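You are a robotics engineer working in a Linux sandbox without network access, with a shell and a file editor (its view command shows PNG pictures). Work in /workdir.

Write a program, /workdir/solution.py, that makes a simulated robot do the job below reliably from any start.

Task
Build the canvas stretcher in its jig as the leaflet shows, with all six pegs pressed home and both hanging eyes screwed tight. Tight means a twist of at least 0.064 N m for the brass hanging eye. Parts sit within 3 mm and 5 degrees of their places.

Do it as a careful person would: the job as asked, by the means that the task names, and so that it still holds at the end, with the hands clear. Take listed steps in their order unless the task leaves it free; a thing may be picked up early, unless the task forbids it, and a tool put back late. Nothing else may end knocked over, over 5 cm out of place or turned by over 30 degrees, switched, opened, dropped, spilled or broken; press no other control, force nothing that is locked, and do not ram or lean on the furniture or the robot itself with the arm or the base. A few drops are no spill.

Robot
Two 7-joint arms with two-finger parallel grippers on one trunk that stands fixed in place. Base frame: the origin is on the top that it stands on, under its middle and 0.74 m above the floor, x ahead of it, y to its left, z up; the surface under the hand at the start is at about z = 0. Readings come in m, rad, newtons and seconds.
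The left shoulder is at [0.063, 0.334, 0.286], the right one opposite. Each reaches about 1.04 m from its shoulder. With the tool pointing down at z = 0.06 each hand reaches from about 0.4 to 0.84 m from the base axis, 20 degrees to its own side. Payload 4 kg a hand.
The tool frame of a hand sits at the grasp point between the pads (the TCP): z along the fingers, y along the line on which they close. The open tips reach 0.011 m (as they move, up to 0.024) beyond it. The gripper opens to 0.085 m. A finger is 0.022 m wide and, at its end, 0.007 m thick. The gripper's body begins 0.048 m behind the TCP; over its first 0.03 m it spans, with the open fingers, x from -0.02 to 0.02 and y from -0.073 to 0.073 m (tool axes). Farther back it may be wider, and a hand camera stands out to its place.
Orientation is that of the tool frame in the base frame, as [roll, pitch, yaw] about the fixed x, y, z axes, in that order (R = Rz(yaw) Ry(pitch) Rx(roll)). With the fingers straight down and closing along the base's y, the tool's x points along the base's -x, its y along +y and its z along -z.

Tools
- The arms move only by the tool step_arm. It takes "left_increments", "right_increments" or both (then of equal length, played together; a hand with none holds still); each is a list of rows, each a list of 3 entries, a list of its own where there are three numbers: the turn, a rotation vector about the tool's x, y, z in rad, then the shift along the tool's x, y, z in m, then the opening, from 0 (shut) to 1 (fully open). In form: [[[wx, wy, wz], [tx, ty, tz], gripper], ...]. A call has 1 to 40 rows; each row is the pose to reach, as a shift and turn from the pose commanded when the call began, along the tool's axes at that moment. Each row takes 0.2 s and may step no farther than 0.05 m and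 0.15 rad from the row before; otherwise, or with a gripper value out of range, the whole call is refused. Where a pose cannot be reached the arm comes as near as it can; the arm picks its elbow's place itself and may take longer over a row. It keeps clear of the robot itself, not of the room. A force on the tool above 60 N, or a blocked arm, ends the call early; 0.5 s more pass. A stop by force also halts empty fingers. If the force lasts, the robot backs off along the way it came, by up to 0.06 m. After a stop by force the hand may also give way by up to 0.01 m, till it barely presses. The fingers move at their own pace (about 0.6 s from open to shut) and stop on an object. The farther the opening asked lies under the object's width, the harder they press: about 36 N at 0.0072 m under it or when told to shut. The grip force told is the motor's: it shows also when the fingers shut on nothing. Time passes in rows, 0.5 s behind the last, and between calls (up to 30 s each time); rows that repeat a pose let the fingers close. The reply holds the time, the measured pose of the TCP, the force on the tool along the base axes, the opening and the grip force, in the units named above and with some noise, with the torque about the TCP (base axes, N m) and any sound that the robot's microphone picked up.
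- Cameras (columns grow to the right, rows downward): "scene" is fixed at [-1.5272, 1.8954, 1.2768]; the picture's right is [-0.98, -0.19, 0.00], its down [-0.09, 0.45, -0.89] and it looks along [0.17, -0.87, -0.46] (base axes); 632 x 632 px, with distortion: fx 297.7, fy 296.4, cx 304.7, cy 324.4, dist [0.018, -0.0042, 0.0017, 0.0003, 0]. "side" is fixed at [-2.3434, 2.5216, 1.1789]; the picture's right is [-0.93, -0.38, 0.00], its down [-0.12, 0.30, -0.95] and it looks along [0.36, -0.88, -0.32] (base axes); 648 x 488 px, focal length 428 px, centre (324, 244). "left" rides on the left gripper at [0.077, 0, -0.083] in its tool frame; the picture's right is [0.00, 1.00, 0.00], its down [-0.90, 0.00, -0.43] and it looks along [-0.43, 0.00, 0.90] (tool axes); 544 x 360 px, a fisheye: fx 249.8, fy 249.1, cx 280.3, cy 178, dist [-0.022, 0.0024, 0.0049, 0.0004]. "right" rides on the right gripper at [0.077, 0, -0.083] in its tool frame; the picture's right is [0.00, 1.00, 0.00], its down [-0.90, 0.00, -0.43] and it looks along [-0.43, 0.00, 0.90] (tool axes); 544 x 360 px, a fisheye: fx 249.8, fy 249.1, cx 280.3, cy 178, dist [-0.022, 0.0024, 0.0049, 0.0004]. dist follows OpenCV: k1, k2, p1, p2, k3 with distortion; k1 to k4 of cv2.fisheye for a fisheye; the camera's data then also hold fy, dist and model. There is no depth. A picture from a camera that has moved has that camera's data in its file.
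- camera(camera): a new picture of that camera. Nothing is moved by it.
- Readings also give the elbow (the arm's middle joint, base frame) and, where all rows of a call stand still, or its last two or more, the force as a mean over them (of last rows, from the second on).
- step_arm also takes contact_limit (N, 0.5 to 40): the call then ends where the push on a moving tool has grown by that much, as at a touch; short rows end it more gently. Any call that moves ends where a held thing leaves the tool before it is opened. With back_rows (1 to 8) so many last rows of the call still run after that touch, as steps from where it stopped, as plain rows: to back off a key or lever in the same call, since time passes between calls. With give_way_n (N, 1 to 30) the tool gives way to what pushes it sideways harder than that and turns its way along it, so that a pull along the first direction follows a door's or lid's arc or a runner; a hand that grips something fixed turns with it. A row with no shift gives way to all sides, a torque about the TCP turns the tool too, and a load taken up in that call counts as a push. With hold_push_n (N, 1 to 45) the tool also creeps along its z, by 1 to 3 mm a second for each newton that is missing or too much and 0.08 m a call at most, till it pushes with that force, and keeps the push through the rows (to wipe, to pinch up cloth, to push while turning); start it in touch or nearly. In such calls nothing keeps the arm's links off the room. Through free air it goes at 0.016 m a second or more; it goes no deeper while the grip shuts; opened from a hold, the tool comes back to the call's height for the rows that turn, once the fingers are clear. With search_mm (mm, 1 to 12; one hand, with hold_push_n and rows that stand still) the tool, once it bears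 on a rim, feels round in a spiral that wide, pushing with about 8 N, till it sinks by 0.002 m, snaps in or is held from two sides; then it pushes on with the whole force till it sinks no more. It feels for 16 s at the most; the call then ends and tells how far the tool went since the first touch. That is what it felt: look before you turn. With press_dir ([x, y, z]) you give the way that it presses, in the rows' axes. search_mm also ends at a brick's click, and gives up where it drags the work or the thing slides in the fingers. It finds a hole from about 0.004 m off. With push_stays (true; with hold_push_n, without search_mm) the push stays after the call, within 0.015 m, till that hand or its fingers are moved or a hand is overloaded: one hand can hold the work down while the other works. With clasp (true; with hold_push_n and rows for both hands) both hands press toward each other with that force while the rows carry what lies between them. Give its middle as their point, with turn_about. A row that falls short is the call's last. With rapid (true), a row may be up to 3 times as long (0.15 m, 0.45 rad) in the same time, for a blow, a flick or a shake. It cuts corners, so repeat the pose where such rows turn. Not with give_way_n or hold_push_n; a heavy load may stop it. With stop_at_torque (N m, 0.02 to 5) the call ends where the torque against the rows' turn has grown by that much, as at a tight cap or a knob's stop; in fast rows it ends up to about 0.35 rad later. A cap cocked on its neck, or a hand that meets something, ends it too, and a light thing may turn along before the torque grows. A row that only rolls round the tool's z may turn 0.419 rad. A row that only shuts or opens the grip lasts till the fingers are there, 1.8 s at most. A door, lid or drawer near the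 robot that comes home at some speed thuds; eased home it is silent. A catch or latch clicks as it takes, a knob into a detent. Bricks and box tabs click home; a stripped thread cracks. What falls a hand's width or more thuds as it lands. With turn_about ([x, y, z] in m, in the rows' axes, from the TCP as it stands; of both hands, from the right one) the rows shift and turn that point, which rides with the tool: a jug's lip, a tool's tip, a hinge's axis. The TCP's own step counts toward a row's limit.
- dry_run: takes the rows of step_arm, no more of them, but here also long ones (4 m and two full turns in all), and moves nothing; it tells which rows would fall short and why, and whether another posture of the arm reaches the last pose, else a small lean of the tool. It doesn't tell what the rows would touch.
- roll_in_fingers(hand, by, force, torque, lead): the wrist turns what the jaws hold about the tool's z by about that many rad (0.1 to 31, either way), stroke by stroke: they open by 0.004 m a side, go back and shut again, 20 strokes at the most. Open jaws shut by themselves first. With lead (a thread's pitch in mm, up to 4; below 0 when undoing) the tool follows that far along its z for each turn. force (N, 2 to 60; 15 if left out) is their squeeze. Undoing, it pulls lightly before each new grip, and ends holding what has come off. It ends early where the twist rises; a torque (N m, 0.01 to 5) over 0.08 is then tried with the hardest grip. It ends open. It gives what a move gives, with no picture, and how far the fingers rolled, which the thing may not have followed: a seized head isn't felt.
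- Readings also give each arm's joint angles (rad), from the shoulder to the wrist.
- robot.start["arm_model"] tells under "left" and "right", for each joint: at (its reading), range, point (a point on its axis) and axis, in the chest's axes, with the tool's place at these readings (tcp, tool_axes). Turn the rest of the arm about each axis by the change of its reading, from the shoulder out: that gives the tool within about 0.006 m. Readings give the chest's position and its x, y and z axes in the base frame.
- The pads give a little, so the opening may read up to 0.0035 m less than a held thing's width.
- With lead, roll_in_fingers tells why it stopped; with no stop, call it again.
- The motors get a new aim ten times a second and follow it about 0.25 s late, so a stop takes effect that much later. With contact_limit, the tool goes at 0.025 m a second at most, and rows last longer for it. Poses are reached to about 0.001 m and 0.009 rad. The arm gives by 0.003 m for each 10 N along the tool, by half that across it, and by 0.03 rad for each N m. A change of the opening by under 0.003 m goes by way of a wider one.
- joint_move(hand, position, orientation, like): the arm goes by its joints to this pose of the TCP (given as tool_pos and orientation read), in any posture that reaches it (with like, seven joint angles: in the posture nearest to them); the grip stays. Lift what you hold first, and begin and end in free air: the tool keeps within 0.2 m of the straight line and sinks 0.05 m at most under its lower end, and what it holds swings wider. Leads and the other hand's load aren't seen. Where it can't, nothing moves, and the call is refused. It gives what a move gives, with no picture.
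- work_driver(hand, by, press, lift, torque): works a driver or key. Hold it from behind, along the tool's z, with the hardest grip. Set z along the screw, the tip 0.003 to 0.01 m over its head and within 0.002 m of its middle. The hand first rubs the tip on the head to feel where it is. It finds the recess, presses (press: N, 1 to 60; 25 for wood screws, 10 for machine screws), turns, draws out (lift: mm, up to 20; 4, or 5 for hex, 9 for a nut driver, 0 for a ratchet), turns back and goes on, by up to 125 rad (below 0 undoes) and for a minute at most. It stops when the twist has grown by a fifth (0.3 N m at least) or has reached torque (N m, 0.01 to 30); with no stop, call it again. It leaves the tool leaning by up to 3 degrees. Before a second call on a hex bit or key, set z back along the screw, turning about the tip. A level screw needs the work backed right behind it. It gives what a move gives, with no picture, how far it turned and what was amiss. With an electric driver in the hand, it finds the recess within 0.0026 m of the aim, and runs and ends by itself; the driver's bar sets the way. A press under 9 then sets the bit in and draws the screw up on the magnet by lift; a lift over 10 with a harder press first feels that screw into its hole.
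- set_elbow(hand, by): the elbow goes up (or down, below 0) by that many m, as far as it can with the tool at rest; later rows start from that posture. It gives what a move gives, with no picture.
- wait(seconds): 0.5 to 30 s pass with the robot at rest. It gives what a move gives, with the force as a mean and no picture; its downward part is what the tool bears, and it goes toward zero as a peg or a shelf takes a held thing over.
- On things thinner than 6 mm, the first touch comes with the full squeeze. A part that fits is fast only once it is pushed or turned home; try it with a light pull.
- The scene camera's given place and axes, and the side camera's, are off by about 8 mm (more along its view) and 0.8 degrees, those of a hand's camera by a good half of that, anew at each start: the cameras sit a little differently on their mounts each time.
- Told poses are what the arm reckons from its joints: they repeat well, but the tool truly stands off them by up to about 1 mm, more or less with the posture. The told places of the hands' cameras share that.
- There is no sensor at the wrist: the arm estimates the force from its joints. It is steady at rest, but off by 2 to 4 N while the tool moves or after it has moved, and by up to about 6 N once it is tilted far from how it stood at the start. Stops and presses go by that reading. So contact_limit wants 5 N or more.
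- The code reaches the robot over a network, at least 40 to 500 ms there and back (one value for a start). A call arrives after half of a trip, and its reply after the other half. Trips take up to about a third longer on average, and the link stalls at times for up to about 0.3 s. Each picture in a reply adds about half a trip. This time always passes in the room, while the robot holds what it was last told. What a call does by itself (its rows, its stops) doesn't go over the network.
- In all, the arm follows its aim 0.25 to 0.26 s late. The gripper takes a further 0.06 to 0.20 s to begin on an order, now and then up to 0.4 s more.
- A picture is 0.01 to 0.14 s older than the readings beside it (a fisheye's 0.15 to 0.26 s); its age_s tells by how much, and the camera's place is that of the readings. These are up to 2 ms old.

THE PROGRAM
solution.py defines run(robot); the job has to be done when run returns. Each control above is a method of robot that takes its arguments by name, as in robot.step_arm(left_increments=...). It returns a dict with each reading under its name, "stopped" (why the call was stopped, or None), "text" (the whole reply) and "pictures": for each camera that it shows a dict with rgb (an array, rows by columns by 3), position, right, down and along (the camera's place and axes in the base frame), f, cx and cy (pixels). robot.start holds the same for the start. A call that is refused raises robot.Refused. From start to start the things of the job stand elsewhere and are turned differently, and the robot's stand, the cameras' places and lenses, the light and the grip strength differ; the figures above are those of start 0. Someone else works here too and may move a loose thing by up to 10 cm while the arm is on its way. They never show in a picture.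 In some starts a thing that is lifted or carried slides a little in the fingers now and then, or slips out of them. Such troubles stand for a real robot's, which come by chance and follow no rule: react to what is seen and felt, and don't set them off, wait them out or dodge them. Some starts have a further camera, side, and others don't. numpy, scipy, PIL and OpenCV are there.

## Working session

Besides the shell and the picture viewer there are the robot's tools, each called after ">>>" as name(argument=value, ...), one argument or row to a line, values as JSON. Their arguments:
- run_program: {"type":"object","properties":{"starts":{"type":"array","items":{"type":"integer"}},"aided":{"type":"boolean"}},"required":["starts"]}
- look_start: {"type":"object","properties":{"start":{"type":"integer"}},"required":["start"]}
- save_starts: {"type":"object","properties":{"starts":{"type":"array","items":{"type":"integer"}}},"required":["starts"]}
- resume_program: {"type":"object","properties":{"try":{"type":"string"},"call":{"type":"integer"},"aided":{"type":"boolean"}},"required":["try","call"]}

Start 0 reads:
time_s: 0.0
left_tool_pos: [0.3749, -0.0305, 0.3039]
left_orientation: [3.142, 0.0, -3.141]
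left_ft_force: [0.0, 0.0, 0.0]
left_moment: [0.0, 0.0, 0.0]
left_finger_gap: 0.0851
left_grip_force: 0.0
left_joint angles: [0.585, 0.452, -0.429, 1.326, 0.185, 1.401, 2.136]
left_elbow: [0.215, 0.2348, 0.6649]
right_tool_pos: [0.439, -0.5028, 0.2814]
right_orientation: [-3.14, 0.002, 3.142]
right_ft_force: [0.0, 0.0, 0.0]
right_moment: [0.0, 0.0, 0.0]
right_finger_gap: 0.0851
right_grip_force: 0.0
right_joint angles: [0.106, 0.325, 0.73, 1.627, -0.223, 1.276, -2.477]
right_elbow: [0.1977, -0.3219, 0.683]
chest position: [0.0, 0.0, 0.2857]
chest axes: [[1.0, -0.0004, 0.0], [0.0004, 1.0, 0.0], [0.0, 0.0, 1.0]]
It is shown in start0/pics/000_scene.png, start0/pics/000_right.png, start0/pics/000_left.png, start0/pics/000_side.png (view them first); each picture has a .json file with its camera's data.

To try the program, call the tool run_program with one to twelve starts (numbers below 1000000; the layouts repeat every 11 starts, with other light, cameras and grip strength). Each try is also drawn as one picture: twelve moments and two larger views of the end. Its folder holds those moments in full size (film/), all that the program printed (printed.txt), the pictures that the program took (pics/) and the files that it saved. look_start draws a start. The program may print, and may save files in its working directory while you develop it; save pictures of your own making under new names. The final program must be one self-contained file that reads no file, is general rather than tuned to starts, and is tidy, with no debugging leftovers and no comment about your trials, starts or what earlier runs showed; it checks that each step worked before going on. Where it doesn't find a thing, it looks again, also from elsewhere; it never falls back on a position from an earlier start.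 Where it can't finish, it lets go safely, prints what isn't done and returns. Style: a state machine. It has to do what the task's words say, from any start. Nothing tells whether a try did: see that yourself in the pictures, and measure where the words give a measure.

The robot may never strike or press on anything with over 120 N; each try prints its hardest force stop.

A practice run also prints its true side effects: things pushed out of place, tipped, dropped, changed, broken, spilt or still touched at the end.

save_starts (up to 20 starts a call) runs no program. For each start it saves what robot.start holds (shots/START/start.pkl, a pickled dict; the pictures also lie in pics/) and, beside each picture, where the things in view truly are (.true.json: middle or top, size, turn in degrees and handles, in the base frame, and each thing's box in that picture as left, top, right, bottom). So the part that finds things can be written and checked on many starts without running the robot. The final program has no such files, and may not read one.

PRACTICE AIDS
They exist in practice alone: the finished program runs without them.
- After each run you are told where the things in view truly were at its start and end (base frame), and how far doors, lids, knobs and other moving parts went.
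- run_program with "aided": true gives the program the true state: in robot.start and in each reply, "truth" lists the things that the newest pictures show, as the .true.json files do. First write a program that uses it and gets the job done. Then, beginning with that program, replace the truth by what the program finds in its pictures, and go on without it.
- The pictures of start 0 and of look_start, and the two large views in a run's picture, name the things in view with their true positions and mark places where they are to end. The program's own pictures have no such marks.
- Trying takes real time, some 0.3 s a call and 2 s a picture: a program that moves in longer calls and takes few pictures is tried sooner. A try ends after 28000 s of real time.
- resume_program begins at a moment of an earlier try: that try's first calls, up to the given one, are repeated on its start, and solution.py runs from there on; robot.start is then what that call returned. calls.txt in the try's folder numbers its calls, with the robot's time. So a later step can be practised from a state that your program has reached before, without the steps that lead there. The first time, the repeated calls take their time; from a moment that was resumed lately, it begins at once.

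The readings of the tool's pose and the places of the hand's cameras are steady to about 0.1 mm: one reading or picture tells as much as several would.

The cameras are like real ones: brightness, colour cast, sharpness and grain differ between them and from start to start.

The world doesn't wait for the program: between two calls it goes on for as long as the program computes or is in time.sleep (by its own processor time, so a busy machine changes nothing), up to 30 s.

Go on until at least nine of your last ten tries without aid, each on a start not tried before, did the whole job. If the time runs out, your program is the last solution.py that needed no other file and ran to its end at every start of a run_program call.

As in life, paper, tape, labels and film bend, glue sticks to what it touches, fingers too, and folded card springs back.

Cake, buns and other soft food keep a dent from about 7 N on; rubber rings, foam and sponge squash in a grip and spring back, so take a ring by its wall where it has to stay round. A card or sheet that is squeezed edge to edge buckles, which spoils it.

```bash
cd /workdir; ls -laR . | head -50; nproc; free -g; python3 -c "import numpy, scipy, cv2, PIL; print(numpy.__version__, scipy.__version__, cv2.__version__, PIL.__version__)"; python3 --version; pip list 2>/dev/null
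```

```text
.:
total 16
drwxr-xr-x  4 agent agent 4096 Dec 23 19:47 .
drwxr-xr-x 22 root  root  4096 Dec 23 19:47 ..
drwxr-xr-x  2 agent agent 4096 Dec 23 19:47 pics
drwxr-xr-x  3 agent agent 4096 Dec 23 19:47 start0

./pics:
total 8
drwxr-xr-x 2 agent agent 4096 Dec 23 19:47 .
drwxr-xr-x 4 agent agent 4096 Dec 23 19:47 ..

./start0:
total 12
drwxr-xr-x 3 agent agent 4096 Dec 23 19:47 .
drwxr-xr-x 4 agent agent 4096 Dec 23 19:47 ..
drwxr-xr-x 2 agent agent 4096 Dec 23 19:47 pics

./start0/pics:
total 1564
drwxr-xr-x 2 agent agent   4096 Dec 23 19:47 .
drwxr-xr-x 3 agent agent   4096 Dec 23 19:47 ..
-rw-r--r-- 1 agent agent    270 Jan  1  1970 000_left.json
-rw-r--r-- 1 agent agent 291007 Jan  1  1970 000_left.png
-rw-r--r-- 1 agent agent    272 Jan  1  1970 000_right.json
-rw-r--r-- 1 agent agent 313116 Jan  1  1970 000_right.png
-rw-r--r-- 1 agent agent    277 Jan  1  1970 000_scene.json
-rw-r--r-- 1 agent agent 507093 Jan  1  1970 000_scene.png
-rw-r--r-- 1 agent agent    198 Jan  1  1970 000_side.json
-rw-r--r-- 1 agent agent 458474 Jan  1  1970 000_side.png
2
               total        used        free      shared  buff/cache   available
Mem:               3           0           3           0           0           3
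Swap:              0           0           0
2.3.5 1.16.1 4.12.0 12.3.0
Python 3.13.15
```

View /workdir/start0/pics/000_scene.png

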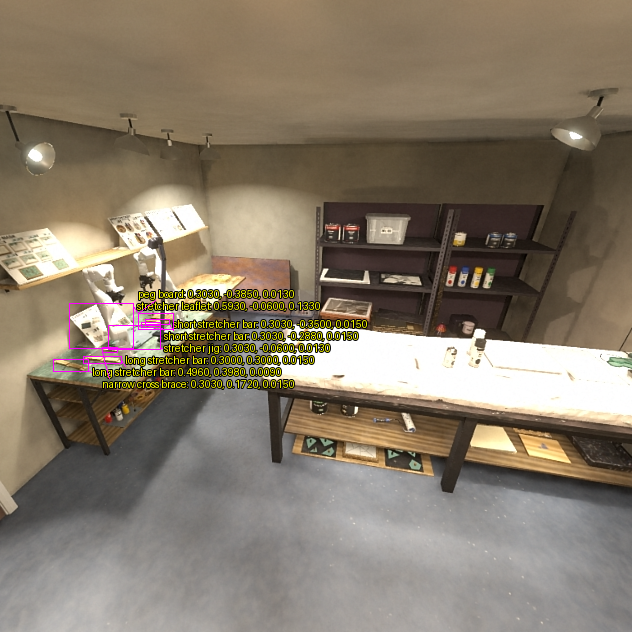

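View /workdir/start0/pics/000_right.png

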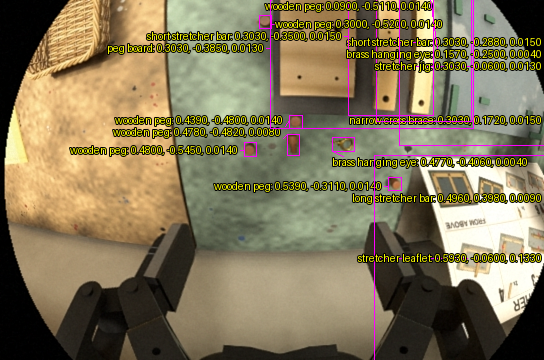

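View /workdir/start0/pics/000_left.png

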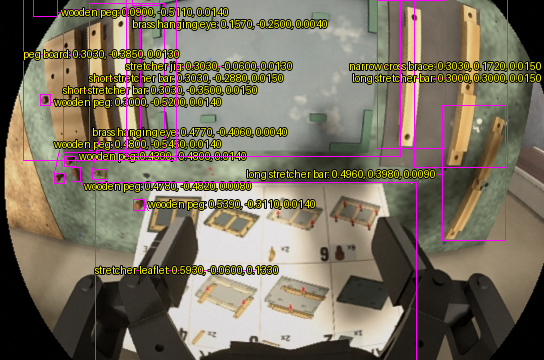

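View /workdir/start0/pics/000_side.png

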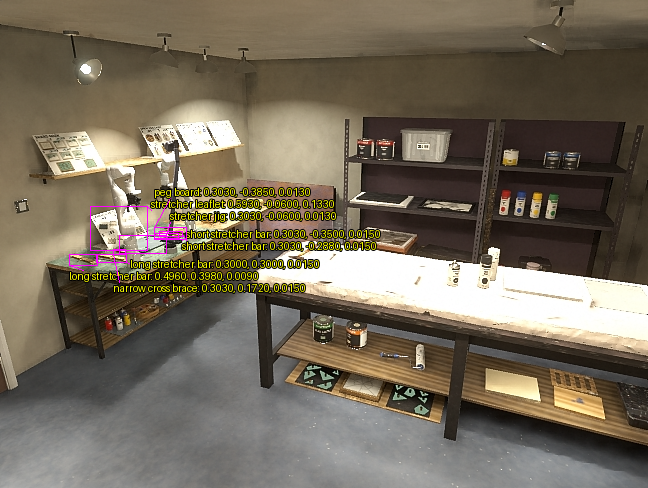

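>>> save_starts(
  starts=[0,1,2,3,4,5,6,7,8,9,10,11,12],
)

```text
shots/0: start.pkl, pics/000_scene.true.json, pics/000_right.true.json, pics/000_left.true.json, pics/000_side.true.json
shots/1: start.pkl, pics/000_scene.true.json, pics/000_right.true.json, pics/000_left.true.json, pics/000_side.true.json
shots/2: start.pkl, pics/000_scene.true.json, pics/000_right.true.json, pics/000_left.true.json, pics/000_side.true.json
shots/3: start.pkl, pics/000_scene.true.json, pics/000_right.true.json, pics/000_left.true.json, pics/000_side.true.json
shots/4: start.pkl, pics/000_scene.true.json, pics/000_right.true.json, pics/000_left.true.json, pics/000_side.true.json
shots/5: start.pkl, pics/000_scene.true.json, pics/000_right.true.json, pics/000_left.true.json, pics/000_side.true.json
shots/6: start.pkl, pics/000_scene.true.json, pics/000_right.true.json, pics/000_left.true.json, pics/000_side.true.json
shots/7: start.pkl, pics/000_scene.true.json, pics/000_right.true.json, pics/000_left.true.json, pics/000_side.true.json
shots/8: start.pkl, pics/000_scene.true.json, pics/000_right.true.json, pics/000_left.true.json, pics/000_side.true.json
shots/9: start.pkl, pics/000_scene.true.json, pics/000_right.true.json, pics/000_left.true.json, pics/000_side.true.json
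shots/10: start.pkl, pics/000_scene.true.json, pics/000_right.true.json, pics/000_left.true.json, pics/000_side.true.json
shots/11: start.pkl, pics/000_scene.true.json, pics/000_right.true.json, pics/000_left.true.json, pics/000_side.true.json
shots/12: start.pkl, pics/000_scene.true.json, pics/000_right.true.json, pics/000_left.true.json, pics/000_side.true.json
```

```bash
cd /workdir; cat start0/pics/*.json; ls -R shots | head -40
```

```text
{"position": [0.2973, -0.0318, 0.388], "right": [-0.0014, 1.0, 0.0002], "down": [0.9023, 0.0012, 0.4311], "along": [0.4311, 0.0008, -0.9023], "f": 249.8, "cx": 280.3, "cy": 178.0, "fy": 249.1, "dist": [-0.022, 0.0024, 0.0049, 0.0004], "model": "fisheye", "age_s": 0.207}{"position": [0.3626, -0.5017, 0.3644], "right": [-0.0025, 1.0, -0.0009], "down": [0.9017, 0.0027, 0.4323], "along": [0.4324, 0.0004, -0.9017], "f": 249.8, "cx": 280.3, "cy": 178.0, "fy": 249.1, "dist": [-0.022, 0.0024, 0.0049, 0.0004], "model": "fisheye", "age_s": 0.173}{"position": [-1.5272, 1.8954, 1.2768], "right": [-0.9817, -0.1906, 0.0], "down": [-0.0874, 0.4502, -0.8887], "along": [0.1693, -0.8724, -0.4586], "f": 297.7, "cx": 304.7, "cy": 324.4, "fy": 296.4, "dist": [0.018, -0.0042, 0.0017, 0.0003, 0], "model": "radial", "age_s": 0.072}{"position": [-2.3434, 2.5216, 1.1789], "right": [-0.9263, -0.3769, 0.0], "down": [-0.1225, 0.301, -0.9457], "along": [0.3564, -0.876, -0.3249], "f": 428.0, "cx": 324.0, "cy": 244.0, "age_s": 0.062}shots:
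0
1
10
11
12
2
3
4
5
6
7
8
9

shots/0:
pics
start.pkl

shots/0/pics:
000_left.json
000_left.png
000_left.true.json
000_right.json
000_right.png
000_right.true.json
000_scene.json
000_scene.png
000_scene.true.json
000_side.json
000_side.png
000_side.true.json

shots/1:
pics
start.pkl

shots/1/pics:
000_left.json
000_left.png
```

```bash
cd /workdir; cat shots/0/pics/000_left.true.json; echo; python3 -c "
import pickle
d=pickle.load(open('shots/0/start.pkl','rb'))
for k,v in d.items():
    if k=='pictures':
        for c,p in v.items():
            print(c,{a:(b.shape if a=='rgb' else b) for a,b in p.items()})
    else: print(k,repr(v))
"
```

```text
{"time_s": 0.0, "things": [{"name": "long stretcher bar", "centre": [0.3, 0.3, 0.015], "size": [0.305, 0.032, 0.018], "yaw": 1.0, "tilt": 0, "foot_top_z": [0.006, 0.024], "box": [414, -13, 507, 167]}, {"name": "long stretcher bar", "centre": [0.496, 0.398, 0.009], "size": [0.305, 0.032, 0.018], "yaw": 171.0, "tilt": 0, "foot_top_z": [0.0, 0.018], "box": [442, 105, 505, 240]}, {"name": "narrow cross brace", "centre": [0.303, 0.172, 0.015], "size": [0.229, 0.024, 0.018], "yaw": 1.0, "tilt": 0, "foot_top_z": [0.006, 0.024], "box": [377, 0, 445, 148]}, {"name": "short stretcher bar", "centre": [0.303, -0.288, 0.015], "size": [0.229, 0.032, 0.018], "yaw": 0.0, "tilt": 0, "foot_top_z": [0.006, 0.024], "box": [89, 3, 164, 150]}, {"name": "short stretcher bar", "centre": [0.303, -0.35, 0.015], "size": [0.229, 0.032, 0.018], "yaw": 0.0, "tilt": 0, "foot_top_z": [0.006, 0.024], "box": [63, 9, 140, 152]}, {"name": "wooden peg", "centre": [0.09, -0.511, 0.014], "size": [0.016, 0.016, 0.028], "yaw": 125.0, "tilt": 0, "foot_top_z": [0.0, 0.029], "box": [33, -11, 57, 16]}, {"name": "wooden peg", "centre": [0.3, -0.52, 0.014], "size": [0.016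, 0.016, 0.028], "yaw": -136.0, "tilt": 0, "foot_top_z": [0.0, 0.029], "box": [40, 94, 50, 105]}, {"name": "wooden peg", "centre": [0.539, -0.311, 0.014], "size": [0.016, 0.016, 0.028], "yaw": 165.0, "tilt": 0, "foot_top_z": [0.0, 0.029], "box": [133, 199, 144, 210]}, {"name": "wooden peg", "centre": [0.439, -0.48, 0.014], "size": [0.016, 0.016, 0.028], "yaw": -91.0, "tilt": 0, "foot_top_z": [0.0, 0.029], "box": [64, 156, 75, 166]}, {"name": "wooden peg", "centre": [0.478, -0.482, 0.008], "size": [0.016, 0.016, 0.028], "yaw": 97.0, "tilt": 90, "foot_top_z": [-0.003, 0.019], "box": [71, 167, 80, 181]}, {"name": "wooden peg", "centre": [0.48, -0.545, 0.014], "size": [0.016, 0.016, 0.028], "yaw": -2.0, "tilt": 0, "foot_top_z": [0.0, 0.029], "box": [54, 173, 64, 183]}, {"name": "brass hanging eye", "centre": [0.477, -0.406, 0.004], "size": [0.022, 0.01, 0.038], "yaw": 168.0, "tilt": 97, "foot_top_z": [-0.003, 0.012], "box": [92, 169, 107, 179]}, {"name": "brass hanging eye", "centre": [0.157, -0.25, 0.004], "size": [0.022, 0.01, 0.038], "yaw": -17.0, "tilt": 97, "foot_top_z": [-0.003, 0.012], "box": [132, -14, 159, 5]}, {"name": "stretcher jig", "centre": [0.303, -0.06, 0.013], "size": [0.34, 0.264, 0.025], "yaw": -90.0, "tilt": 0, "foot_top_z": [0.0, 0.025], "box": [126, -9, 400, 156]}, {"name": "stretcher leaflet", "centre": [0.593, -0.06, 0.133], "size": [0.42, 0.193, 0.265], "yaw": -90.0, "tilt": 0, "foot_top_z": [0.0, 0.265], "box": [95, 182, 416, 361]}, {"name": "peg board", "centre": [0.303, -0.385, 0.013], "size": [0.25, 0.26, 0.026], "yaw": -90.0, "tilt": 0, "foot_top_z": [0.0, 0.026], "box": [23, -5, 176, 160]}]}
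stopped None
text 'time_s: 0.0\nleft_tool_pos: [0.3749, -0.0305, 0.3039]\nleft_orientation: [3.142, 0.0, -3.141]\nleft_ft_force: [0.0, 0.0, 0.0]\nleft_moment: [0.0, 0.0, 0.0]\nleft_finger_gap: 0.0851\nleft_grip_force: 0.0\nleft_joint angles: [0.585, 0.452, -0.429, 1.326, 0.185, 1.401, 2.136]\nleft_elbow: [0.215, 0.2348, 0.6649]\nright_tool_pos: [0.439, -0.5028, 0.2814]\nright_orientation: [-3.14, 0.002, 3.142]\nright_ft_force: [0.0, 0.0, 0.0]\nright_moment: [0.0, 0.0, 0.0]\nright_finger_gap: 0.0851\nright_grip_force: 0.0\nright_joint angles: [0.106, 0.325, 0.73, 1.627, -0.223, 1.276, -2.477]\nright_elbow: [0.1977, -0.3219, 0.683]\nchest position: [0.0, 0.0, 0.2857]\nchest axes: [[1.0, -0.0004, 0.0], [0.0004, 1.0, 0.0], [0.0, 0.0, 1.0]]'
time_s 0.0
left_tool_pos [0.3749, -0.0305, 0.3039]
left_orientation [3.142, 0.0, -3.141]
left_ft_force [0.0, 0.0, 0.0]
left_moment [0.0, 0.0, 0.0]
left_finger_gap 0.0851
left_grip_force 0.0
left_joint angles [0.585, 0.452, -0.429, 1.326, 0.185, 1.401, 2.136]
left_elbow [0.215, 0.2348, 0.6649]
right_tool_pos [0.439, -0.5028, 0.2814]
right_orientation [-3.14, 0.002, 3.142]
right_ft_force [0.0, 0.0, 0.0]
right_moment [0.0, 0.0, 0.0]
right_finger_gap 0.0851
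right_grip_force 0.0
right_joint angles [0.106, 0.325, 0.73, 1.627, -0.223, 1.276, -2.477]
right_elbow [0.1977, -0.3219, 0.683]
chest position [0.0, 0.0, 0.2857]
chest axes [[1.0, -0.0004, 0.0], [0.0004, 1.0, 0.0], [0.0, 0.0, 1.0]]
scene {'position': array([-1.5272,  1.8954,  1.2768]), 'right': array([-0.9817, -0.1906,  0.    ]), 'down': array([-0.0874,  0.4502, -0.8887]), 'along': array([ 0.1693, -0.8724, -0.4586]), 'f': 297.7, 'cx': 304.7, 'cy': 324.4, 'fy': 296.4, 'dist': array([ 0.018 , -0.0042,  0.0017,  0.0003,  0.    ]), 'model': 'radial', 'age_s': 0.072, 'rgb': (632, 632, 3)}
right {'position': array([ 0.3626, -0.5017,  0.3644]), 'right': array([-2.5e-03,  1.0e+00, -9.0e-04]), 'down': array([0.9017, 0.0027, 0.4323]), 'along': array([ 4.324e-01,  4.000e-04, -9.017e-01]), 'f': 249.8, 'cx': 280.3, 'cy': 178.0, 'fy': 249.1, 'dist': array([-0.022 ,  0.0024,  0.0049,  0.0004]), 'model': 'fisheye', 'age_s': 0.173, 'rgb': (360, 544, 3)}
left {'position': array([ 0.2973, -0.0318,  0.388 ]), 'right': array([-1.4e-03,  1.0e+00,  2.0e-04]), 'down': array([0.9023, 0.0012, 0.4311]), 'along': array([ 4.311e-01,  8.000e-04, -9.023e-01]), 'f': 249.8, 'cx': 280.3, 'cy': 178.0, 'fy': 249.1, 'dist': array([-0.022 ,  0.0024,  0.0049,  0.0004]), 'model': 'fisheye', 'age_s': 0.207, 'rgb': (360, 544, 3)}
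side {'position': array([-2.3434,  2.5216,  1.1789]), 'right': array([-0.9263, -0.3769,  0.    ]), 'down': array([-0.1225,  0.301 , -0.9457]), 'along': array([ 0.3564, -0.876 , -0.3249]), 'f': 428.0, 'cx': 324.0, 'cy': 244.0, 'age_s': 0.062, 'rgb': (488, 648, 3)}
arm_model {'left': {'at': [0.58399, 0.45239, -0.429, 1.32715, 0.18535, 1.40098, 2.13541], 'range': [[-3.05433, 3.05433], [-2.19911, 2.19911], [-3.05433, 3.05433], [0.03491, 2.53073], [-3.05433, 3.05433], [-2.04204, 2.04204], [-3.05433, 3.05433]], 'point': [[0.06, 0.33, -0.1283], [0.063, 0.3345, 0.0], [0.1432, 0.2891, 0.1893], [0.2147, 0.2349, 0.3796], [0.3195, 0.0578, 0.3456], [0.3752, -0.0305, 0.3278], [0.3751, -0.0306, 0.1603]], 'axis': [[0.0, 0.0, -1.0], [0.5514, 0.8342, 0.0], [0.3646, -0.241, 0.8994], [0.8136, 0.5523, -0.1818], [0.5275, -0.8326, -0.1687], [0.8447, 0.5352, -0.0002], [0.0, -0.0003, -1.0]], 'slides': [False, False, False, False, False, False, False], 'tcp': [0.3751, -0.0307, 0.0183], 'tool_axes': [[-1.0, -0.0001, 0.0], [-0.0001, 1.0, -0.0003], [0.0, -0.0003, -1.0]]}, 'right': {'at': [0.10612, 0.32463, 0.73025, 1.62595, -0.2241, 1.27514, -2.47732], 'range': [[-3.05433, 3.05433], [-2.19911, 2.19911], [-3.05433, 3.05433], [0.03491, 2.53073], [-3.05433, 3.05433], [-2.04204, 2.04204], [-3.05433, 3.05433]], 'point': [[0.06, -0.33, -0.1283], [0.0606, -0.3353, 0.0], [0.128, -0.3346, 0.1994], [0.1982, -0.3223, 0.3975], [0.3589, -0.44, 0.3358], [0.4389, -0.5023, 0.3051], [0.4392, -0.5024, 0.1376]], 'axis': [[0.0, 0.0, 1.0], [-0.1059, 0.9944, 0.0], [-0.3172, -0.0338, -0.9478], [0.5498, 0.8078, -0.2128], [-0.7541, 0.5895, 0.2895], [0.6159, 0.7878, 0.0], [-0.0015, 0.0012, 1.0]], 'slides': [False, False, False, False, False, False, False], 'tcp': [0.4394, -0.5026, -0.0044], 'tool_axes': [[-1.0, -0.0007, -0.0015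], [-0.0007, 1.0, -0.0012], [0.0015, -0.0012, -1.0]]}}
```

```bash
cd /workdir; python3 -c "
import json,glob
for s in range(13):
    seen={}
    for c in ['scene','side','left','right']:
        try: d=json.load(open(f'shots/{s}/pics/000_{c}.true.json'))
        except Exception as e: continue
        L=d if isinstance(d,list) else d.get('things',d)
        for t in L:
            t=dict(t); t.pop('box',None)
            seen[json.dumps(t)]=1
    print('==',s)
    for k in sorted(seen): print(k)
" | head -80
```

```text
== 0
{"name": "brass hanging eye", "centre": [0.157, -0.25, 0.004], "size": [0.022, 0.01, 0.038], "yaw": -17.0, "tilt": 97, "foot_top_z": [-0.003, 0.012]}
{"name": "brass hanging eye", "centre": [0.477, -0.406, 0.004], "size": [0.022, 0.01, 0.038], "yaw": 168.0, "tilt": 97, "foot_top_z": [-0.003, 0.012]}
{"name": "long stretcher bar", "centre": [0.3, 0.3, 0.015], "size": [0.305, 0.032, 0.018], "yaw": 1.0, "tilt": 0, "foot_top_z": [0.006, 0.024]}
{"name": "long stretcher bar", "centre": [0.496, 0.398, 0.009], "size": [0.305, 0.032, 0.018], "yaw": 171.0, "tilt": 0, "foot_top_z": [0.0, 0.018]}
{"name": "narrow cross brace", "centre": [0.303, 0.172, 0.015], "size": [0.229, 0.024, 0.018], "yaw": 1.0, "tilt": 0, "foot_top_z": [0.006, 0.024]}
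{"name": "peg board", "centre": [0.303, -0.385, 0.013], "size": [0.25, 0.26, 0.026], "yaw": -90.0, "tilt": 0, "foot_top_z": [0.0, 0.026]}
{"name": "short stretcher bar", "centre": [0.303, -0.288, 0.015], "size": [0.229, 0.032, 0.018], "yaw": 0.0, "tilt": 0, "foot_top_z": [0.006, 0.024]}
{"name": "short stretcher bar", "centre": [0.303, -0.35, 0.015], "size": [0.229, 0.032, 0.018], "yaw": 0.0, "tilt": 0, "foot_top_z": [0.006, 0.024]}
{"name": "stretcher jig", "centre": [0.303, -0.06, 0.013], "size": [0.34, 0.264, 0.025], "yaw": -90.0, "tilt": 0, "foot_top_z": [0.0, 0.025]}
{"name": "stretcher leaflet", "centre": [0.593, -0.06, 0.133], "size": [0.42, 0.193, 0.265], "yaw": -90.0, "tilt": 0, "foot_top_z": [0.0, 0.265]}
{"name": "wooden peg", "centre": [0.09, -0.511, 0.014], "size": [0.016, 0.016, 0.028], "yaw": 125.0, "tilt": 0, "foot_top_z": [0.0, 0.029]}
{"name": "wooden peg", "centre": [0.3, -0.52, 0.014], "size": [0.016, 0.016, 0.028], "yaw": -136.0, "tilt": 0, "foot_top_z": [0.0, 0.029]}
{"name": "wooden peg", "centre": [0.439, -0.48, 0.014], "size": [0.016, 0.016, 0.028], "yaw": -91.0, "tilt": 0, "foot_top_z": [0.0, 0.029]}
{"name": "wooden peg", "centre": [0.478, -0.482, 0.008], "size": [0.016, 0.016, 0.028], "yaw": 97.0, "tilt": 90, "foot_top_z": [-0.003, 0.019]}
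{"name": "wooden peg", "centre": [0.48, -0.545, 0.014], "size": [0.016, 0.016, 0.028], "yaw": -2.0, "tilt": 0, "foot_top_z": [0.0, 0.029]}
{"name": "wooden peg", "centre": [0.539, -0.311, 0.014], "size": [0.016, 0.016, 0.028], "yaw": 165.0, "tilt": 0, "foot_top_z": [0.0, 0.029]}
== 1
{"name": "brass hanging eye", "centre": [0.483, -0.513, 0.008], "size": [0.022, 0.01, 0.038], "yaw": 117.0, "tilt": 105, "foot_top_z": [-0.004, 0.02]}
{"name": "brass hanging eye", "centre": [0.489, -0.282, 0.006], "size": [0.022, 0.01, 0.038], "yaw": 119.0, "tilt": 76, "foot_top_z": [-0.005, 0.017]}
{"name": "long stretcher bar", "centre": [0.319, 0.349, 0.015], "size": [0.305, 0.032, 0.018], "yaw": 25.0, "tilt": 0, "foot_top_z": [0.006, 0.024]}
{"name": "long stretcher bar", "centre": [0.339, 0.252, 0.015], "size": [0.305, 0.032, 0.018], "yaw": 6.0, "tilt": 0, "foot_top_z": [0.006, 0.024]}
{"name": "narrow cross brace", "centre": [0.221, 0.17, 0.015], "size": [0.229, 0.024, 0.018], "yaw": -172.0, "tilt": 0, "foot_top_z": [0.006, 0.024]}
{"name": "peg board", "centre": [0.353, -0.385, 0.013], "size": [0.25, 0.26, 0.026], "yaw": -90.0, "tilt": 0, "foot_top_z": [0.0, 0.026]}
{"name": "short stretcher bar", "centre": [0.353, -0.288, 0.015], "size": [0.229, 0.032, 0.018], "yaw": 0.0, "tilt": 0, "foot_top_z": [0.006, 0.024]}
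{"name": "short stretcher bar", "centre": [0.353, -0.35, 0.015], "size": [0.229, 0.032, 0.018], "yaw": 0.0, "tilt": 0, "foot_top_z": [0.006, 0.024]}
{"name": "stretcher jig", "centre": [0.353, -0.06, 0.013], "size": [0.34, 0.264, 0.025], "yaw": -90.0, "tilt": 0, "foot_top_z": [0.0, 0.025]}
{"name": "stretcher leaflet", "centre": [0.648, -0.032, 0.133], "size": [0.42, 0.193, 0.265], "yaw": -91.0, "tilt": 0, "foot_top_z": [0.0, 0.265]}
{"name": "wooden peg", "centre": [0.17, -0.558, 0.014], "size": [0.016, 0.016, 0.028], "yaw": -53.0, "tilt": 0, "foot_top_z": [0.0, 0.029]}
{"name": "wooden peg", "centre": [0.183, -0.392, 0.014], "size": [0.016, 0.016, 0.028], "yaw": 118.0, "tilt": 0, "foot_top_z": [0.0, 0.029]}
{"name": "wooden peg", "centre": [0.362, -0.571, 0.014], "size": [0.016, 0.016, 0.028], "yaw": -78.0, "tilt": 0, "foot_top_z": [0.0, 0.029]}
{"name": "wooden peg", "centre": [0.374, -0.395, 0.024], "size": [0.016, 0.016, 0.028], "yaw": 110.0, "tilt": 1, "foot_top_z": [0.009, 0.038]}
{"name": "wooden peg", "centre": [0.459, -0.608, 0.014], "size": [0.016, 0.016, 0.028], "yaw": -57.0, "tilt": 0, "foot_top_z": [0.0, 0.029]}
{"name": "wooden peg", "centre": [0.49, -0.453, 0.014], "size": [0.016, 0.016, 0.028], "yaw": -103.0, "tilt": 0, "foot_top_z": [0.0, 0.029]}
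== 2
{"name": "brass hanging eye", "centre": [0.308, -0.475, 0.028], "size": [0.022, 0.01, 0.038], "yaw": 102.0, "tilt": 5, "foot_top_z": [0.008, 0.047]}
{"name": "brass hanging eye", "centre": [0.482, -0.251, 0.005], "size": [0.022, 0.01, 0.038], "yaw": 110.0, "tilt": 86, "foot_top_z": [-0.004, 0.015]}
{"name": "long stretcher bar", "centre": [0.348, 0.234, 0.015], "size": [0.305, 0.032, 0.018], "yaw": 2.0, "tilt": 0, "foot_top_z": [0.006, 0.024]}
{"name": "long stretcher bar", "centre": [0.4, 0.398, 0.009], "size": [0.305, 0.032, 0.018], "yaw": 1.0, "tilt": 0, "foot_top_z": [0.0, 0.018]}
{"name": "narrow cross brace", "centre": [0.386, 0.192, 0.015], "size": [0.229, 0.024, 0.018], "yaw": -179.0, "tilt": 0, "foot_top_z": [0.006, 0.024]}
{"name": "peg board", "centre": [0.353, -0.385, 0.013], "size": [0.25, 0.26, 0.026], "yaw": -90.0, "tilt": 0, "foot_top_z": [0.0, 0.026]}
{"name": "short stretcher bar", "centre": [0.353, -0.288, 0.015], "size": [0.229, 0.032, 0.018], "yaw": 0.0, "tilt": 0, "foot_top_z": [0.006, 0.024]}
{"name": "short stretcher bar", "centre": [0.353, -0.35, 0.015], "size": [0.229, 0.032, 0.018], "yaw": 0.0, "tilt": 0, "foot_top_z": [0.006, 0.024]}
{"name": "stretcher jig", "centre": [0.353, -0.06, 0.013], "size": [0.34, 0.264, 0.025], "yaw": -90.0, "tilt": 0, "foot_top_z": [0.0, 0.025]}
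{"name": "stretcher leaflet", "centre": [0.648, -0.069, 0.133], "size": [0.42, 0.193, 0.265], "yaw": -91.0, "tilt": 0, "foot_top_z": [0.0, 0.265]}
{"name": "wooden peg", "centre": [0.15, -0.317, 0.014], "size": [0.016, 0.016, 0.028], "yaw": -95.0, "tilt": 0, "foot_top_z": [0.0, 0.029]}
{"name": "wooden peg", "centre": [0.179, -0.215, 0.014], "size": [0.016, 0.016, 0.028], "yaw": -106.0, "tilt": 0, "foot_top_z": [0.0, 0.029]}
{"name": "wooden peg", "centre": [0.377, -0.528, 0.007], "size": [0.016, 0.016, 0.028], "yaw": 160.0, "tilt": 77, "foot_top_z": [-0.007, 0.021]}
{"name": "wooden peg", "centre": [0.414, -0.577, 0.014], "size": [0.016, 0.016, 0.028], "yaw": 127.0, "tilt": 0, "foot_top_z": [0.0, 0.029]}
{"name": "wooden peg", "centre": [0.477, -0.394, 0.02], "size": [0.016, 0.016, 0.028], "yaw": -73.0, "tilt": 0, "foot_top_z": [0.006, 0.035]}
{"name": "wooden peg", "centre": [0.521, -0.47, 0.014], "size": [0.016, 0.016, 0.028], "yaw": -74.0, "tilt": 0, "foot_top_z": [0.0, 0.029]}
== 3
{"name": "brass hanging eye", "centre": [0.216, -0.478, 0.005], "size": [0.022, 0.01, 0.038], "yaw": -167.0, "tilt": 85, "foot_top_z": [-0.005, 0.016]}
{"name": "brass hanging eye", "centre": [0.489, -0.496, 0.006], "size": [0.022, 0.01, 0.038], "yaw": -95.0, "tilt": 75, "foot_top_z": [-0.004, 0.016]}
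{"name": "long stretcher bar", "centre": [0.4, 0.423, 0.012], "size": [0.305, 0.032, 0.018], "yaw": -17.0, "tilt": 3, "foot_top_z": [0.0, 0.025]}
{"name": "long stretcher bar", "centre": [0.428, 0.274, 0.015], "size": [0.305, 0.032, 0.018], "yaw": 2.0, "tilt": 0, "foot_top_z": [0.006, 0.024]}
{"name": "narrow cross brace", "centre": [0.43, 0.21, 0.015], "size": [0.229, 0.024, 0.018], "yaw": 2.0, "tilt": 0, "foot_top_z": [0.006, 0.024]}
{"name": "peg board", "centre": [0.353, -0.385, 0.013], "size": [0.25, 0.26, 0.026], "yaw": -90.0, "tilt": 0, "foot_top_z": [0.0, 0.026]}
{"name": "short stretcher bar", "centre": [0.33, -0.353, 0.015], "size": [0.229, 0.032, 0.018], "yaw": -173.0, "tilt": 0, "foot_top_z": [0.006, 0.024]}
{"name": "short stretcher bar", "centre": [0.353, -0.288, 0.015], "size": [0.229, 0.032, 0.018], "yaw": 0.0, "tilt": 0, "foot_top_z": [0.006, 0.024]}
{"name": "stretcher jig", "centre": [0.353, -0.06, 0.013], "size": [0.34, 0.264, 0.025], "yaw": -90.0, "tilt": 0, "foot_top_z": [0.0, 0.025]}
{"name": "stretcher leaflet", "centre": [0.643, -0.06, 0.133], "size": [0.42, 0.193, 0.265], "yaw": -90.0, "tilt": 0, "foot_top_z": [0.0, 0.265]}
{"name": "wooden peg", "centre": [0.335, -0.597, 0.014], "size": [0.016, 0.016, 0.028], "yaw": -145.0, "tilt": 0, "foot_top_z": [0.0, 0.029]}
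{"name": "wooden peg", "centre": [0.466, -0.456, 0.02], "size": [0.016, 0.016, 0.028], "yaw": -63.0, "tilt": 0, "foot_top_z": [0.006, 0.035]}
{"name": "wooden peg", "centre": [0.467, -0.36, 0.02], "size": [0.016, 0.016, 0.028], "yaw": 7.0, "tilt": 0, "foot_top_z": [0.006, 0.035]}
{"name": "wooden peg", "centre": [0.518, -0.153, 0.014], "size": [0.016, 0.016, 0.028], "yaw": 75.0, "tilt": 0, "foot_top_z": [0.0, 0.029]}
{"name": "wooden peg", "centre": [0.568, -0.436, 0.014], "size": [0.016, 0.016, 0.028], "yaw": 114.0, "tilt": 0, "foot_top_z": [0.0, 0.029]}
{"name": "wooden peg", "centre": [0.624, -0.383, 0.014], "size": [0.016, 0.016, 0.028], "yaw": -143.0, "tilt": 0, "foot_top_z": [0.0, 0.029]}
== 4
{"name": "brass hanging eye", "centre": [0.453, -0.518, 0.006], "size": [0.022, 0.01, 0.038], "yaw": -75.0, "tilt": 94, "foot_top_z": [-0.003, 0.015]}
{"name": "brass hanging eye", "centre": [0.519, -0.472, 0.004], "size": [0.022, 0.01, 0.038], "yaw": -91.0, "tilt": 97, "foot_top_z": [-0.003, 0.012]}
{"name": "long stretcher bar", "centre": [0.36, 0.237, 0.015], "size": [0.305, 0.032, 0.018], "yaw": 0.0, "tilt": 0, "foot_top_z": [0.006, 0.024]}
{"name": "long stretcher bar", "centre": [0.43, 0.322, 0.015], "size": [0.305, 0.032, 0.018], "yaw": 175.0, "tilt": 0, "foot_top_z": [0.006, 0.024]}
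{"name": "narrow cross brace", "centre": [0.36, 0.173, 0.015], "size": [0.229, 0.024, 0.018], "yaw": 0.0, "tilt": 0, "foot_top_z": [0.006, 0.024]}
{"name": "peg board", "centre": [0.353, -0.385, 0.013], "size": [0.25, 0.26, 0.026], "yaw": -90.0, "tilt": 0, "foot_top_z": [0.0, 0.026]}
{"name": "short stretcher bar", "centre": [0.353, -0.288, 0.015], "size": [0.229, 0.032, 0.018], "yaw": 0.0, "tilt": 0, "foot_top_z": [0.006, 0.024]}
{"name": "short stretcher bar", "centre": [0.353, -0.35, 0.015], "size": [0.229, 0.032, 0.018], "yaw": 0.0, "tilt": 0, "foot_top_z": [0.006, 0.024]}
{"name": "stretcher jig", "centre": [0.353, -0.06, 0.013], "size": [0.34, 0.264, 0.025], "yaw": -90.0, "tilt": 0, "foot_top_z": [0.0, 0.025]}
{"name": "stretcher leaflet", "centre": [0.645, -0.09, 0.133], "size": [0.42, 0.193, 0.265], "yaw": -90.0, "tilt": 0, "foot_top_z": [0.0, 0.265]}
{"name": "wooden peg", "centre": [0.165, -0.318, 0.014], "size": [0.016, 0.016, 0.028], "yaw": 144.0, "tilt": 0, "foot_top_z": [0.0, 0.029]}Traceback (most recent call last):
  File "<string>", line 13, in <module>
    for k in sorted(seen): print(k)
                           ~~~~~^^^
BrokenPipeError: [Errno 32] Broken pipe
```

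```bash
cd /workdir; python3 -c "
import json,glob,pickle
for s in range(13):
    seen={}
    for c in ['scene','side','left','right']:
        try: d=json.load(open(f'shots/{s}/pics/000_{c}.true.json'))
        except Exception as e: continue
        for t in d['things']:
            seen[(t['name'],tuple(t['centre']))]=t
    st=pickle.load(open(f'shots/{s}/start.pkl','rb'))
    print('==',s,st['left_tool_pos'],st['right_tool_pos'],list(st['pictures']))
    if s>=4:
      for k in sorted(seen): 
        t=seen[k]; print('  ',t['name'][:14],*t['centre'],int(t['yaw']),t['tilt'], t['size'] if 'bar' in t['name'] or 'brace' in t['name'] else '')
"
python3 -c "
from PIL import Image
W=Image.new('RGB',(1088,360*4))
for i,s in enumerate([0,1,2,3]):
    W.paste(Image.open(f'/workdir/shots/{s}/pics/000_right.png'),(0,360*i))
    W.paste(Image.open(f'/workdir/shots/{s}/pics/000_left.png'),(544,360*i))
W.save('/tmp/m.png')
"
```

```text
== 0 [0.3749, -0.0305, 0.3039] [0.439, -0.5028, 0.2814] ['scene', 'right', 'left', 'side']
== 1 [0.3757, -0.0195, 0.2585] [0.3836, -0.5695, 0.3404] ['scene', 'right', 'left', 'side']
== 2 [0.5407, -0.0568, 0.2844] [0.4071, -0.4239, 0.3156] ['scene', 'right', 'left', 'side']
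== 3 [0.3735, 0.0442, 0.3317] [0.3933, -0.375, 0.3248] ['scene', 'right', 'left', 'side']
== 4 [0.5351, -0.0919, 0.2527] [0.4459, -0.6059, 0.2471] ['scene', 'right', 'left', 'side']
   brass hanging  0.453 -0.518 0.006 -75 94 
   brass hanging  0.519 -0.472 0.004 -91 97 
   long stretcher 0.36 0.237 0.015 0 0 [0.305, 0.032, 0.018]
   long stretcher 0.43 0.322 0.015 175 0 [0.305, 0.032, 0.018]
   narrow cross b 0.36 0.173 0.015 0 0 [0.229, 0.024, 0.018]
   peg board 0.353 -0.385 0.013 -90 0 
   short stretche 0.353 -0.35 0.015 0 0 [0.229, 0.032, 0.018]
   short stretche 0.353 -0.288 0.015 0 0 [0.229, 0.032, 0.018]
   stretcher jig 0.353 -0.06 0.013 -90 0 
   stretcher leaf 0.645 -0.09 0.133 -90 0 
   wooden peg 0.165 -0.318 0.014 144 0 
   wooden peg 0.253 -0.518 0.014 -116 0 
   wooden peg 0.325 -0.389 0.02 -25 0 
   wooden peg 0.373 -0.565 0.014 -95 0 
   wooden peg 0.418 -0.565 0.014 9 0 
   wooden peg 0.616 -0.341 0.014 -134 0 
== 5 [0.535, -0.0954, 0.2209] [0.4017, -0.4601, 0.3029] ['scene', 'right', 'left', 'side']
   brass hanging  0.174 -0.262 0.008 -93 90 
   brass hanging  0.421 -0.311 0.01 -77 97 
   long stretcher 0.36 0.42 0.014 -32 3 [0.305, 0.032, 0.018]
   long stretcher 0.362 0.301 0.015 -6 0 [0.305, 0.032, 0.018]
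   narrow cross b 0.225 0.216 0.015 -8 0 [0.229, 0.024, 0.018]
   peg board 0.303 -0.385 0.013 -90 0 
   short stretche 0.303 -0.35 0.015 0 0 [0.229, 0.032, 0.018]
   short stretche 0.303 -0.288 0.015 0 0 [0.229, 0.032, 0.018]
   stretcher jig 0.303 -0.06 0.013 -90 0 
   stretcher leaf 0.595 -0.104 0.133 -90 0 
   wooden peg 0.195 -0.392 0.02 -60 0 
   wooden peg 0.204 -0.519 0.014 -60 0 
   wooden peg 0.254 -0.507 0.023 -75 10 
   wooden peg 0.4 -0.594 0.014 100 0 
   wooden peg 0.44 -0.423 0.014 80 0 
   wooden peg 0.456 -0.488 0.008 -82 90 
== 6 [0.3737, 0.0447, 0.2911] [0.4162, -0.47, 0.2679] ['scene', 'right', 'left', 'side']
   bar board 0.315 0.242 0.003 -93 0 [0.2, 0.32, 0.006]
   brass hanging  0.221 -0.507 0.009 -12 113 
   brass hanging  0.517 -0.142 0.004 159 97 
   long stretcher 0.315 0.242 0.015 -3 0 [0.305, 0.032, 0.018]
   long stretcher 0.328 0.403 0.012 -23 3 [0.305, 0.032, 0.018]
   narrow cross b 0.312 0.178 0.015 -3 0 [0.229, 0.024, 0.018]
   peg board 0.353 -0.385 0.013 -90 0 
   short stretche 0.353 -0.35 0.015 0 0 [0.229, 0.032, 0.018]
   short stretche 0.353 -0.288 0.015 0 0 [0.229, 0.032, 0.018]
   stretcher jig 0.353 -0.06 0.013 -90 0 
   wooden peg 0.174 -0.211 0.014 -35 0 
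   wooden peg 0.274 -0.536 0.014 -38 180 
   wooden peg 0.328 -0.537 0.008 -177 90 
   wooden peg 0.433 -0.546 0.014 92 0 
   wooden peg 0.516 -0.301 0.014 132 0 
   wooden peg 0.521 -0.343 0.014 -137 0 
== 7 [0.3727, -0.0472, 0.3046] [0.4339, -0.4853, 0.279] ['scene', 'right', 'left', 'side']
   brass hanging  0.236 -0.542 0.004 -135 97 
   brass hanging  0.457 -0.392 0.01 79 97 
   long stretcher 0.359 0.256 0.015 -7 0 [0.305, 0.032, 0.018]
   long stretcher 0.367 0.319 0.015 -7 0 [0.305, 0.032, 0.018]
   narrow cross b 0.351 0.192 0.015 -7 0 [0.229, 0.024, 0.018]
   peg board 0.353 -0.385 0.013 -90 0 
   short stretche 0.34 -0.345 0.015 0 0 [0.229, 0.032, 0.018]
   short stretche 0.353 -0.288 0.015 0 0 [0.229, 0.032, 0.018]
   stretcher jig 0.353 -0.06 0.013 -90 0 
   stretcher leaf 0.643 -0.06 0.133 -90 0 
   wooden peg 0.15 -0.324 0.014 -129 0 
   wooden peg 0.151 -0.414 0.008 -74 90 
   wooden peg 0.164 -0.224 0.014 175 0 
   wooden peg 0.351 -0.55 0.014 -3 0 
   wooden peg 0.4 -0.586 0.014 91 0 
   wooden peg 0.648 -0.333 0.014 -170 0 
== 8 [0.3755, -0.025, 0.2615] [0.4259, -0.4944, 0.2528] ['scene', 'right', 'left', 'side']
   brass hanging  0.123 -0.465 0.004 163 97 
   brass hanging  0.136 -0.336 0.004 -175 97 
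   long stretcher 0.309 0.234 0.015 -3 0 [0.305, 0.032, 0.018]
   long stretcher 0.361 0.314 0.015 9 0 [0.305, 0.032, 0.018]
   narrow cross b 0.306 0.17 0.015 -3 0 [0.229, 0.024, 0.018]
   peg board 0.303 -0.385 0.013 -90 0 
   short stretche 0.303 -0.35 0.015 0 0 [0.229, 0.032, 0.018]
   short stretche 0.303 -0.288 0.015 0 0 [0.229, 0.032, 0.018]
   stretcher jig 0.303 -0.06 0.013 -90 0 
   stretcher leaf 0.598 -0.108 0.133 -89 0 
   wooden peg 0.166 -0.409 0.01 -99 99 
   wooden peg 0.297 -0.39 0.02 173 0 
   wooden peg 0.359 -0.548 0.014 25 180 
   wooden peg 0.458 -0.311 0.014 -60 0 
   wooden peg 0.493 -0.381 0.014 82 0 
   wooden peg 0.541 -0.439 0.014 -114 0 
== 9 [0.376, -0.014, 0.2584] [0.3592, -0.5139, 0.3362] ['scene', 'right', 'left', 'side']
   brass hanging  0.202 -0.316 0.004 -104 97 
   brass hanging  0.31 -0.518 0.005 77 87 
   long stretcher 0.313 0.403 0.013 46 2 [0.305, 0.032, 0.018]
   long stretcher 0.353 0.25 0.015 4 0 [0.305, 0.032, 0.018]
   narrow cross b 0.293 0.182 0.015 -174 0 [0.229, 0.024, 0.018]
   peg board 0.353 -0.385 0.013 -90 0 
   short stretche 0.353 -0.35 0.015 0 0 [0.229, 0.032, 0.018]
   short stretche 0.353 -0.288 0.015 0 0 [0.229, 0.032, 0.018]
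   stretcher jig 0.353 -0.06 0.013 -90 0 
   stretcher leaf 0.649 -0.037 0.133 -91 0 
   wooden peg 0.181 -0.439 0.014 40 0 
   wooden peg 0.215 -0.369 0.014 47 0 
   wooden peg 0.242 -0.547 0.014 20 180 
   wooden peg 0.303 -0.575 0.014 -116 0 
   wooden peg 0.567 -0.354 0.014 30 0 
   wooden peg 0.644 -0.375 0.014 -4 0 
== 10 [0.376, -0.0197, 0.311] [0.4361, -0.4505, 0.2877] ['scene', 'right', 'left', 'side']
   brass hanging  0.176 -0.46 0.004 -95 97 
   brass hanging  0.205 -0.556 0.004 142 97 
   long stretcher 0.347 0.41 0.014 -22 4 [0.305, 0.032, 0.018]
   long stretcher 0.375 0.289 0.015 1 0 [0.305, 0.032, 0.018]
   narrow cross b 0.471 0.245 0.015 -2 0 [0.229, 0.024, 0.018]
   peg board 0.322 -0.375 0.013 -88 0 
   short stretche 0.319 -0.278 0.015 2 0 [0.229, 0.032, 0.018]
   short stretche 0.321 -0.34 0.015 2 0 [0.229, 0.032, 0.018]
   stretcher jig 0.303 -0.06 0.013 -90 0 
   stretcher leaf 0.602 -0.05 0.133 -90 0 
   wooden peg 0.076 -0.24 0.014 25 0 
   wooden peg 0.147 -0.288 0.014 126 0 
   wooden peg 0.284 -0.519 0.008 169 90 
   wooden peg 0.391 -0.557 0.014 32 0 
   wooden peg 0.43 -0.391 0.023 -41 10 
   wooden peg 0.536 -0.406 0.014 33 0 
== 11 [0.3754, -0.0184, 0.2597] [0.3928, -0.489, 0.3387] ['scene', 'right', 'left', 'side']
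   brass hanging  0.157 -0.25 0.004 -17 97 
   brass hanging  0.477 -0.406 0.004 168 97 
   long stretcher 0.3 0.3 0.015 1 0 [0.305, 0.032, 0.018]
   long stretcher 0.496 0.398 0.009 171 0 [0.305, 0.032, 0.018]
   narrow cross b 0.303 0.172 0.015 1 0 [0.229, 0.024, 0.018]
   peg board 0.303 -0.385 0.013 -90 0 
   short stretche 0.303 -0.35 0.015 0 0 [0.229, 0.032, 0.018]
   short stretche 0.303 -0.288 0.015 0 0 [0.229, 0.032, 0.018]
   stretcher jig 0.303 -0.06 0.013 -90 0 
   stretcher leaf 0.593 -0.06 0.133 -90 0 
   wooden peg 0.091 -0.511 0.014 125 0 
   wooden peg 0.3 -0.52 0.014 -136 0 
   wooden peg 0.44 -0.48 0.014 -91 0 
   wooden peg 0.478 -0.482 0.008 97 90 
   wooden peg 0.481 -0.545 0.014 -2 0 
   wooden peg 0.539 -0.311 0.014 165 0 
== 12 [0.3733, -0.048, 0.266] [0.3876, -0.5278, 0.2946] ['scene', 'right', 'left', 'side']
   brass hanging  0.483 -0.513 0.008 117 105 
   brass hanging  0.489 -0.282 0.006 119 76 
   long stretcher 0.319 0.349 0.015 25 0 [0.305, 0.032, 0.018]
   long stretcher 0.339 0.252 0.015 6 0 [0.305, 0.032, 0.018]
   narrow cross b 0.221 0.17 0.015 -172 0 [0.229, 0.024, 0.018]
   peg board 0.353 -0.385 0.013 -90 0 
   short stretche 0.353 -0.35 0.015 0 0 [0.229, 0.032, 0.018]
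   short stretche 0.353 -0.288 0.015 0 0 [0.229, 0.032, 0.018]
   stretcher jig 0.353 -0.06 0.013 -90 0 
   stretcher leaf 0.648 -0.032 0.133 -91 0 
   wooden peg 0.17 -0.558 0.014 -53 0 
   wooden peg 0.183 -0.392 0.014 118 0 
   wooden peg 0.362 -0.571 0.014 -78 0 
   wooden peg 0.374 -0.395 0.024 110 1 
   wooden peg 0.459 -0.608 0.014 -57 0 
   wooden peg 0.49 -0.453 0.014 -103 0 
```

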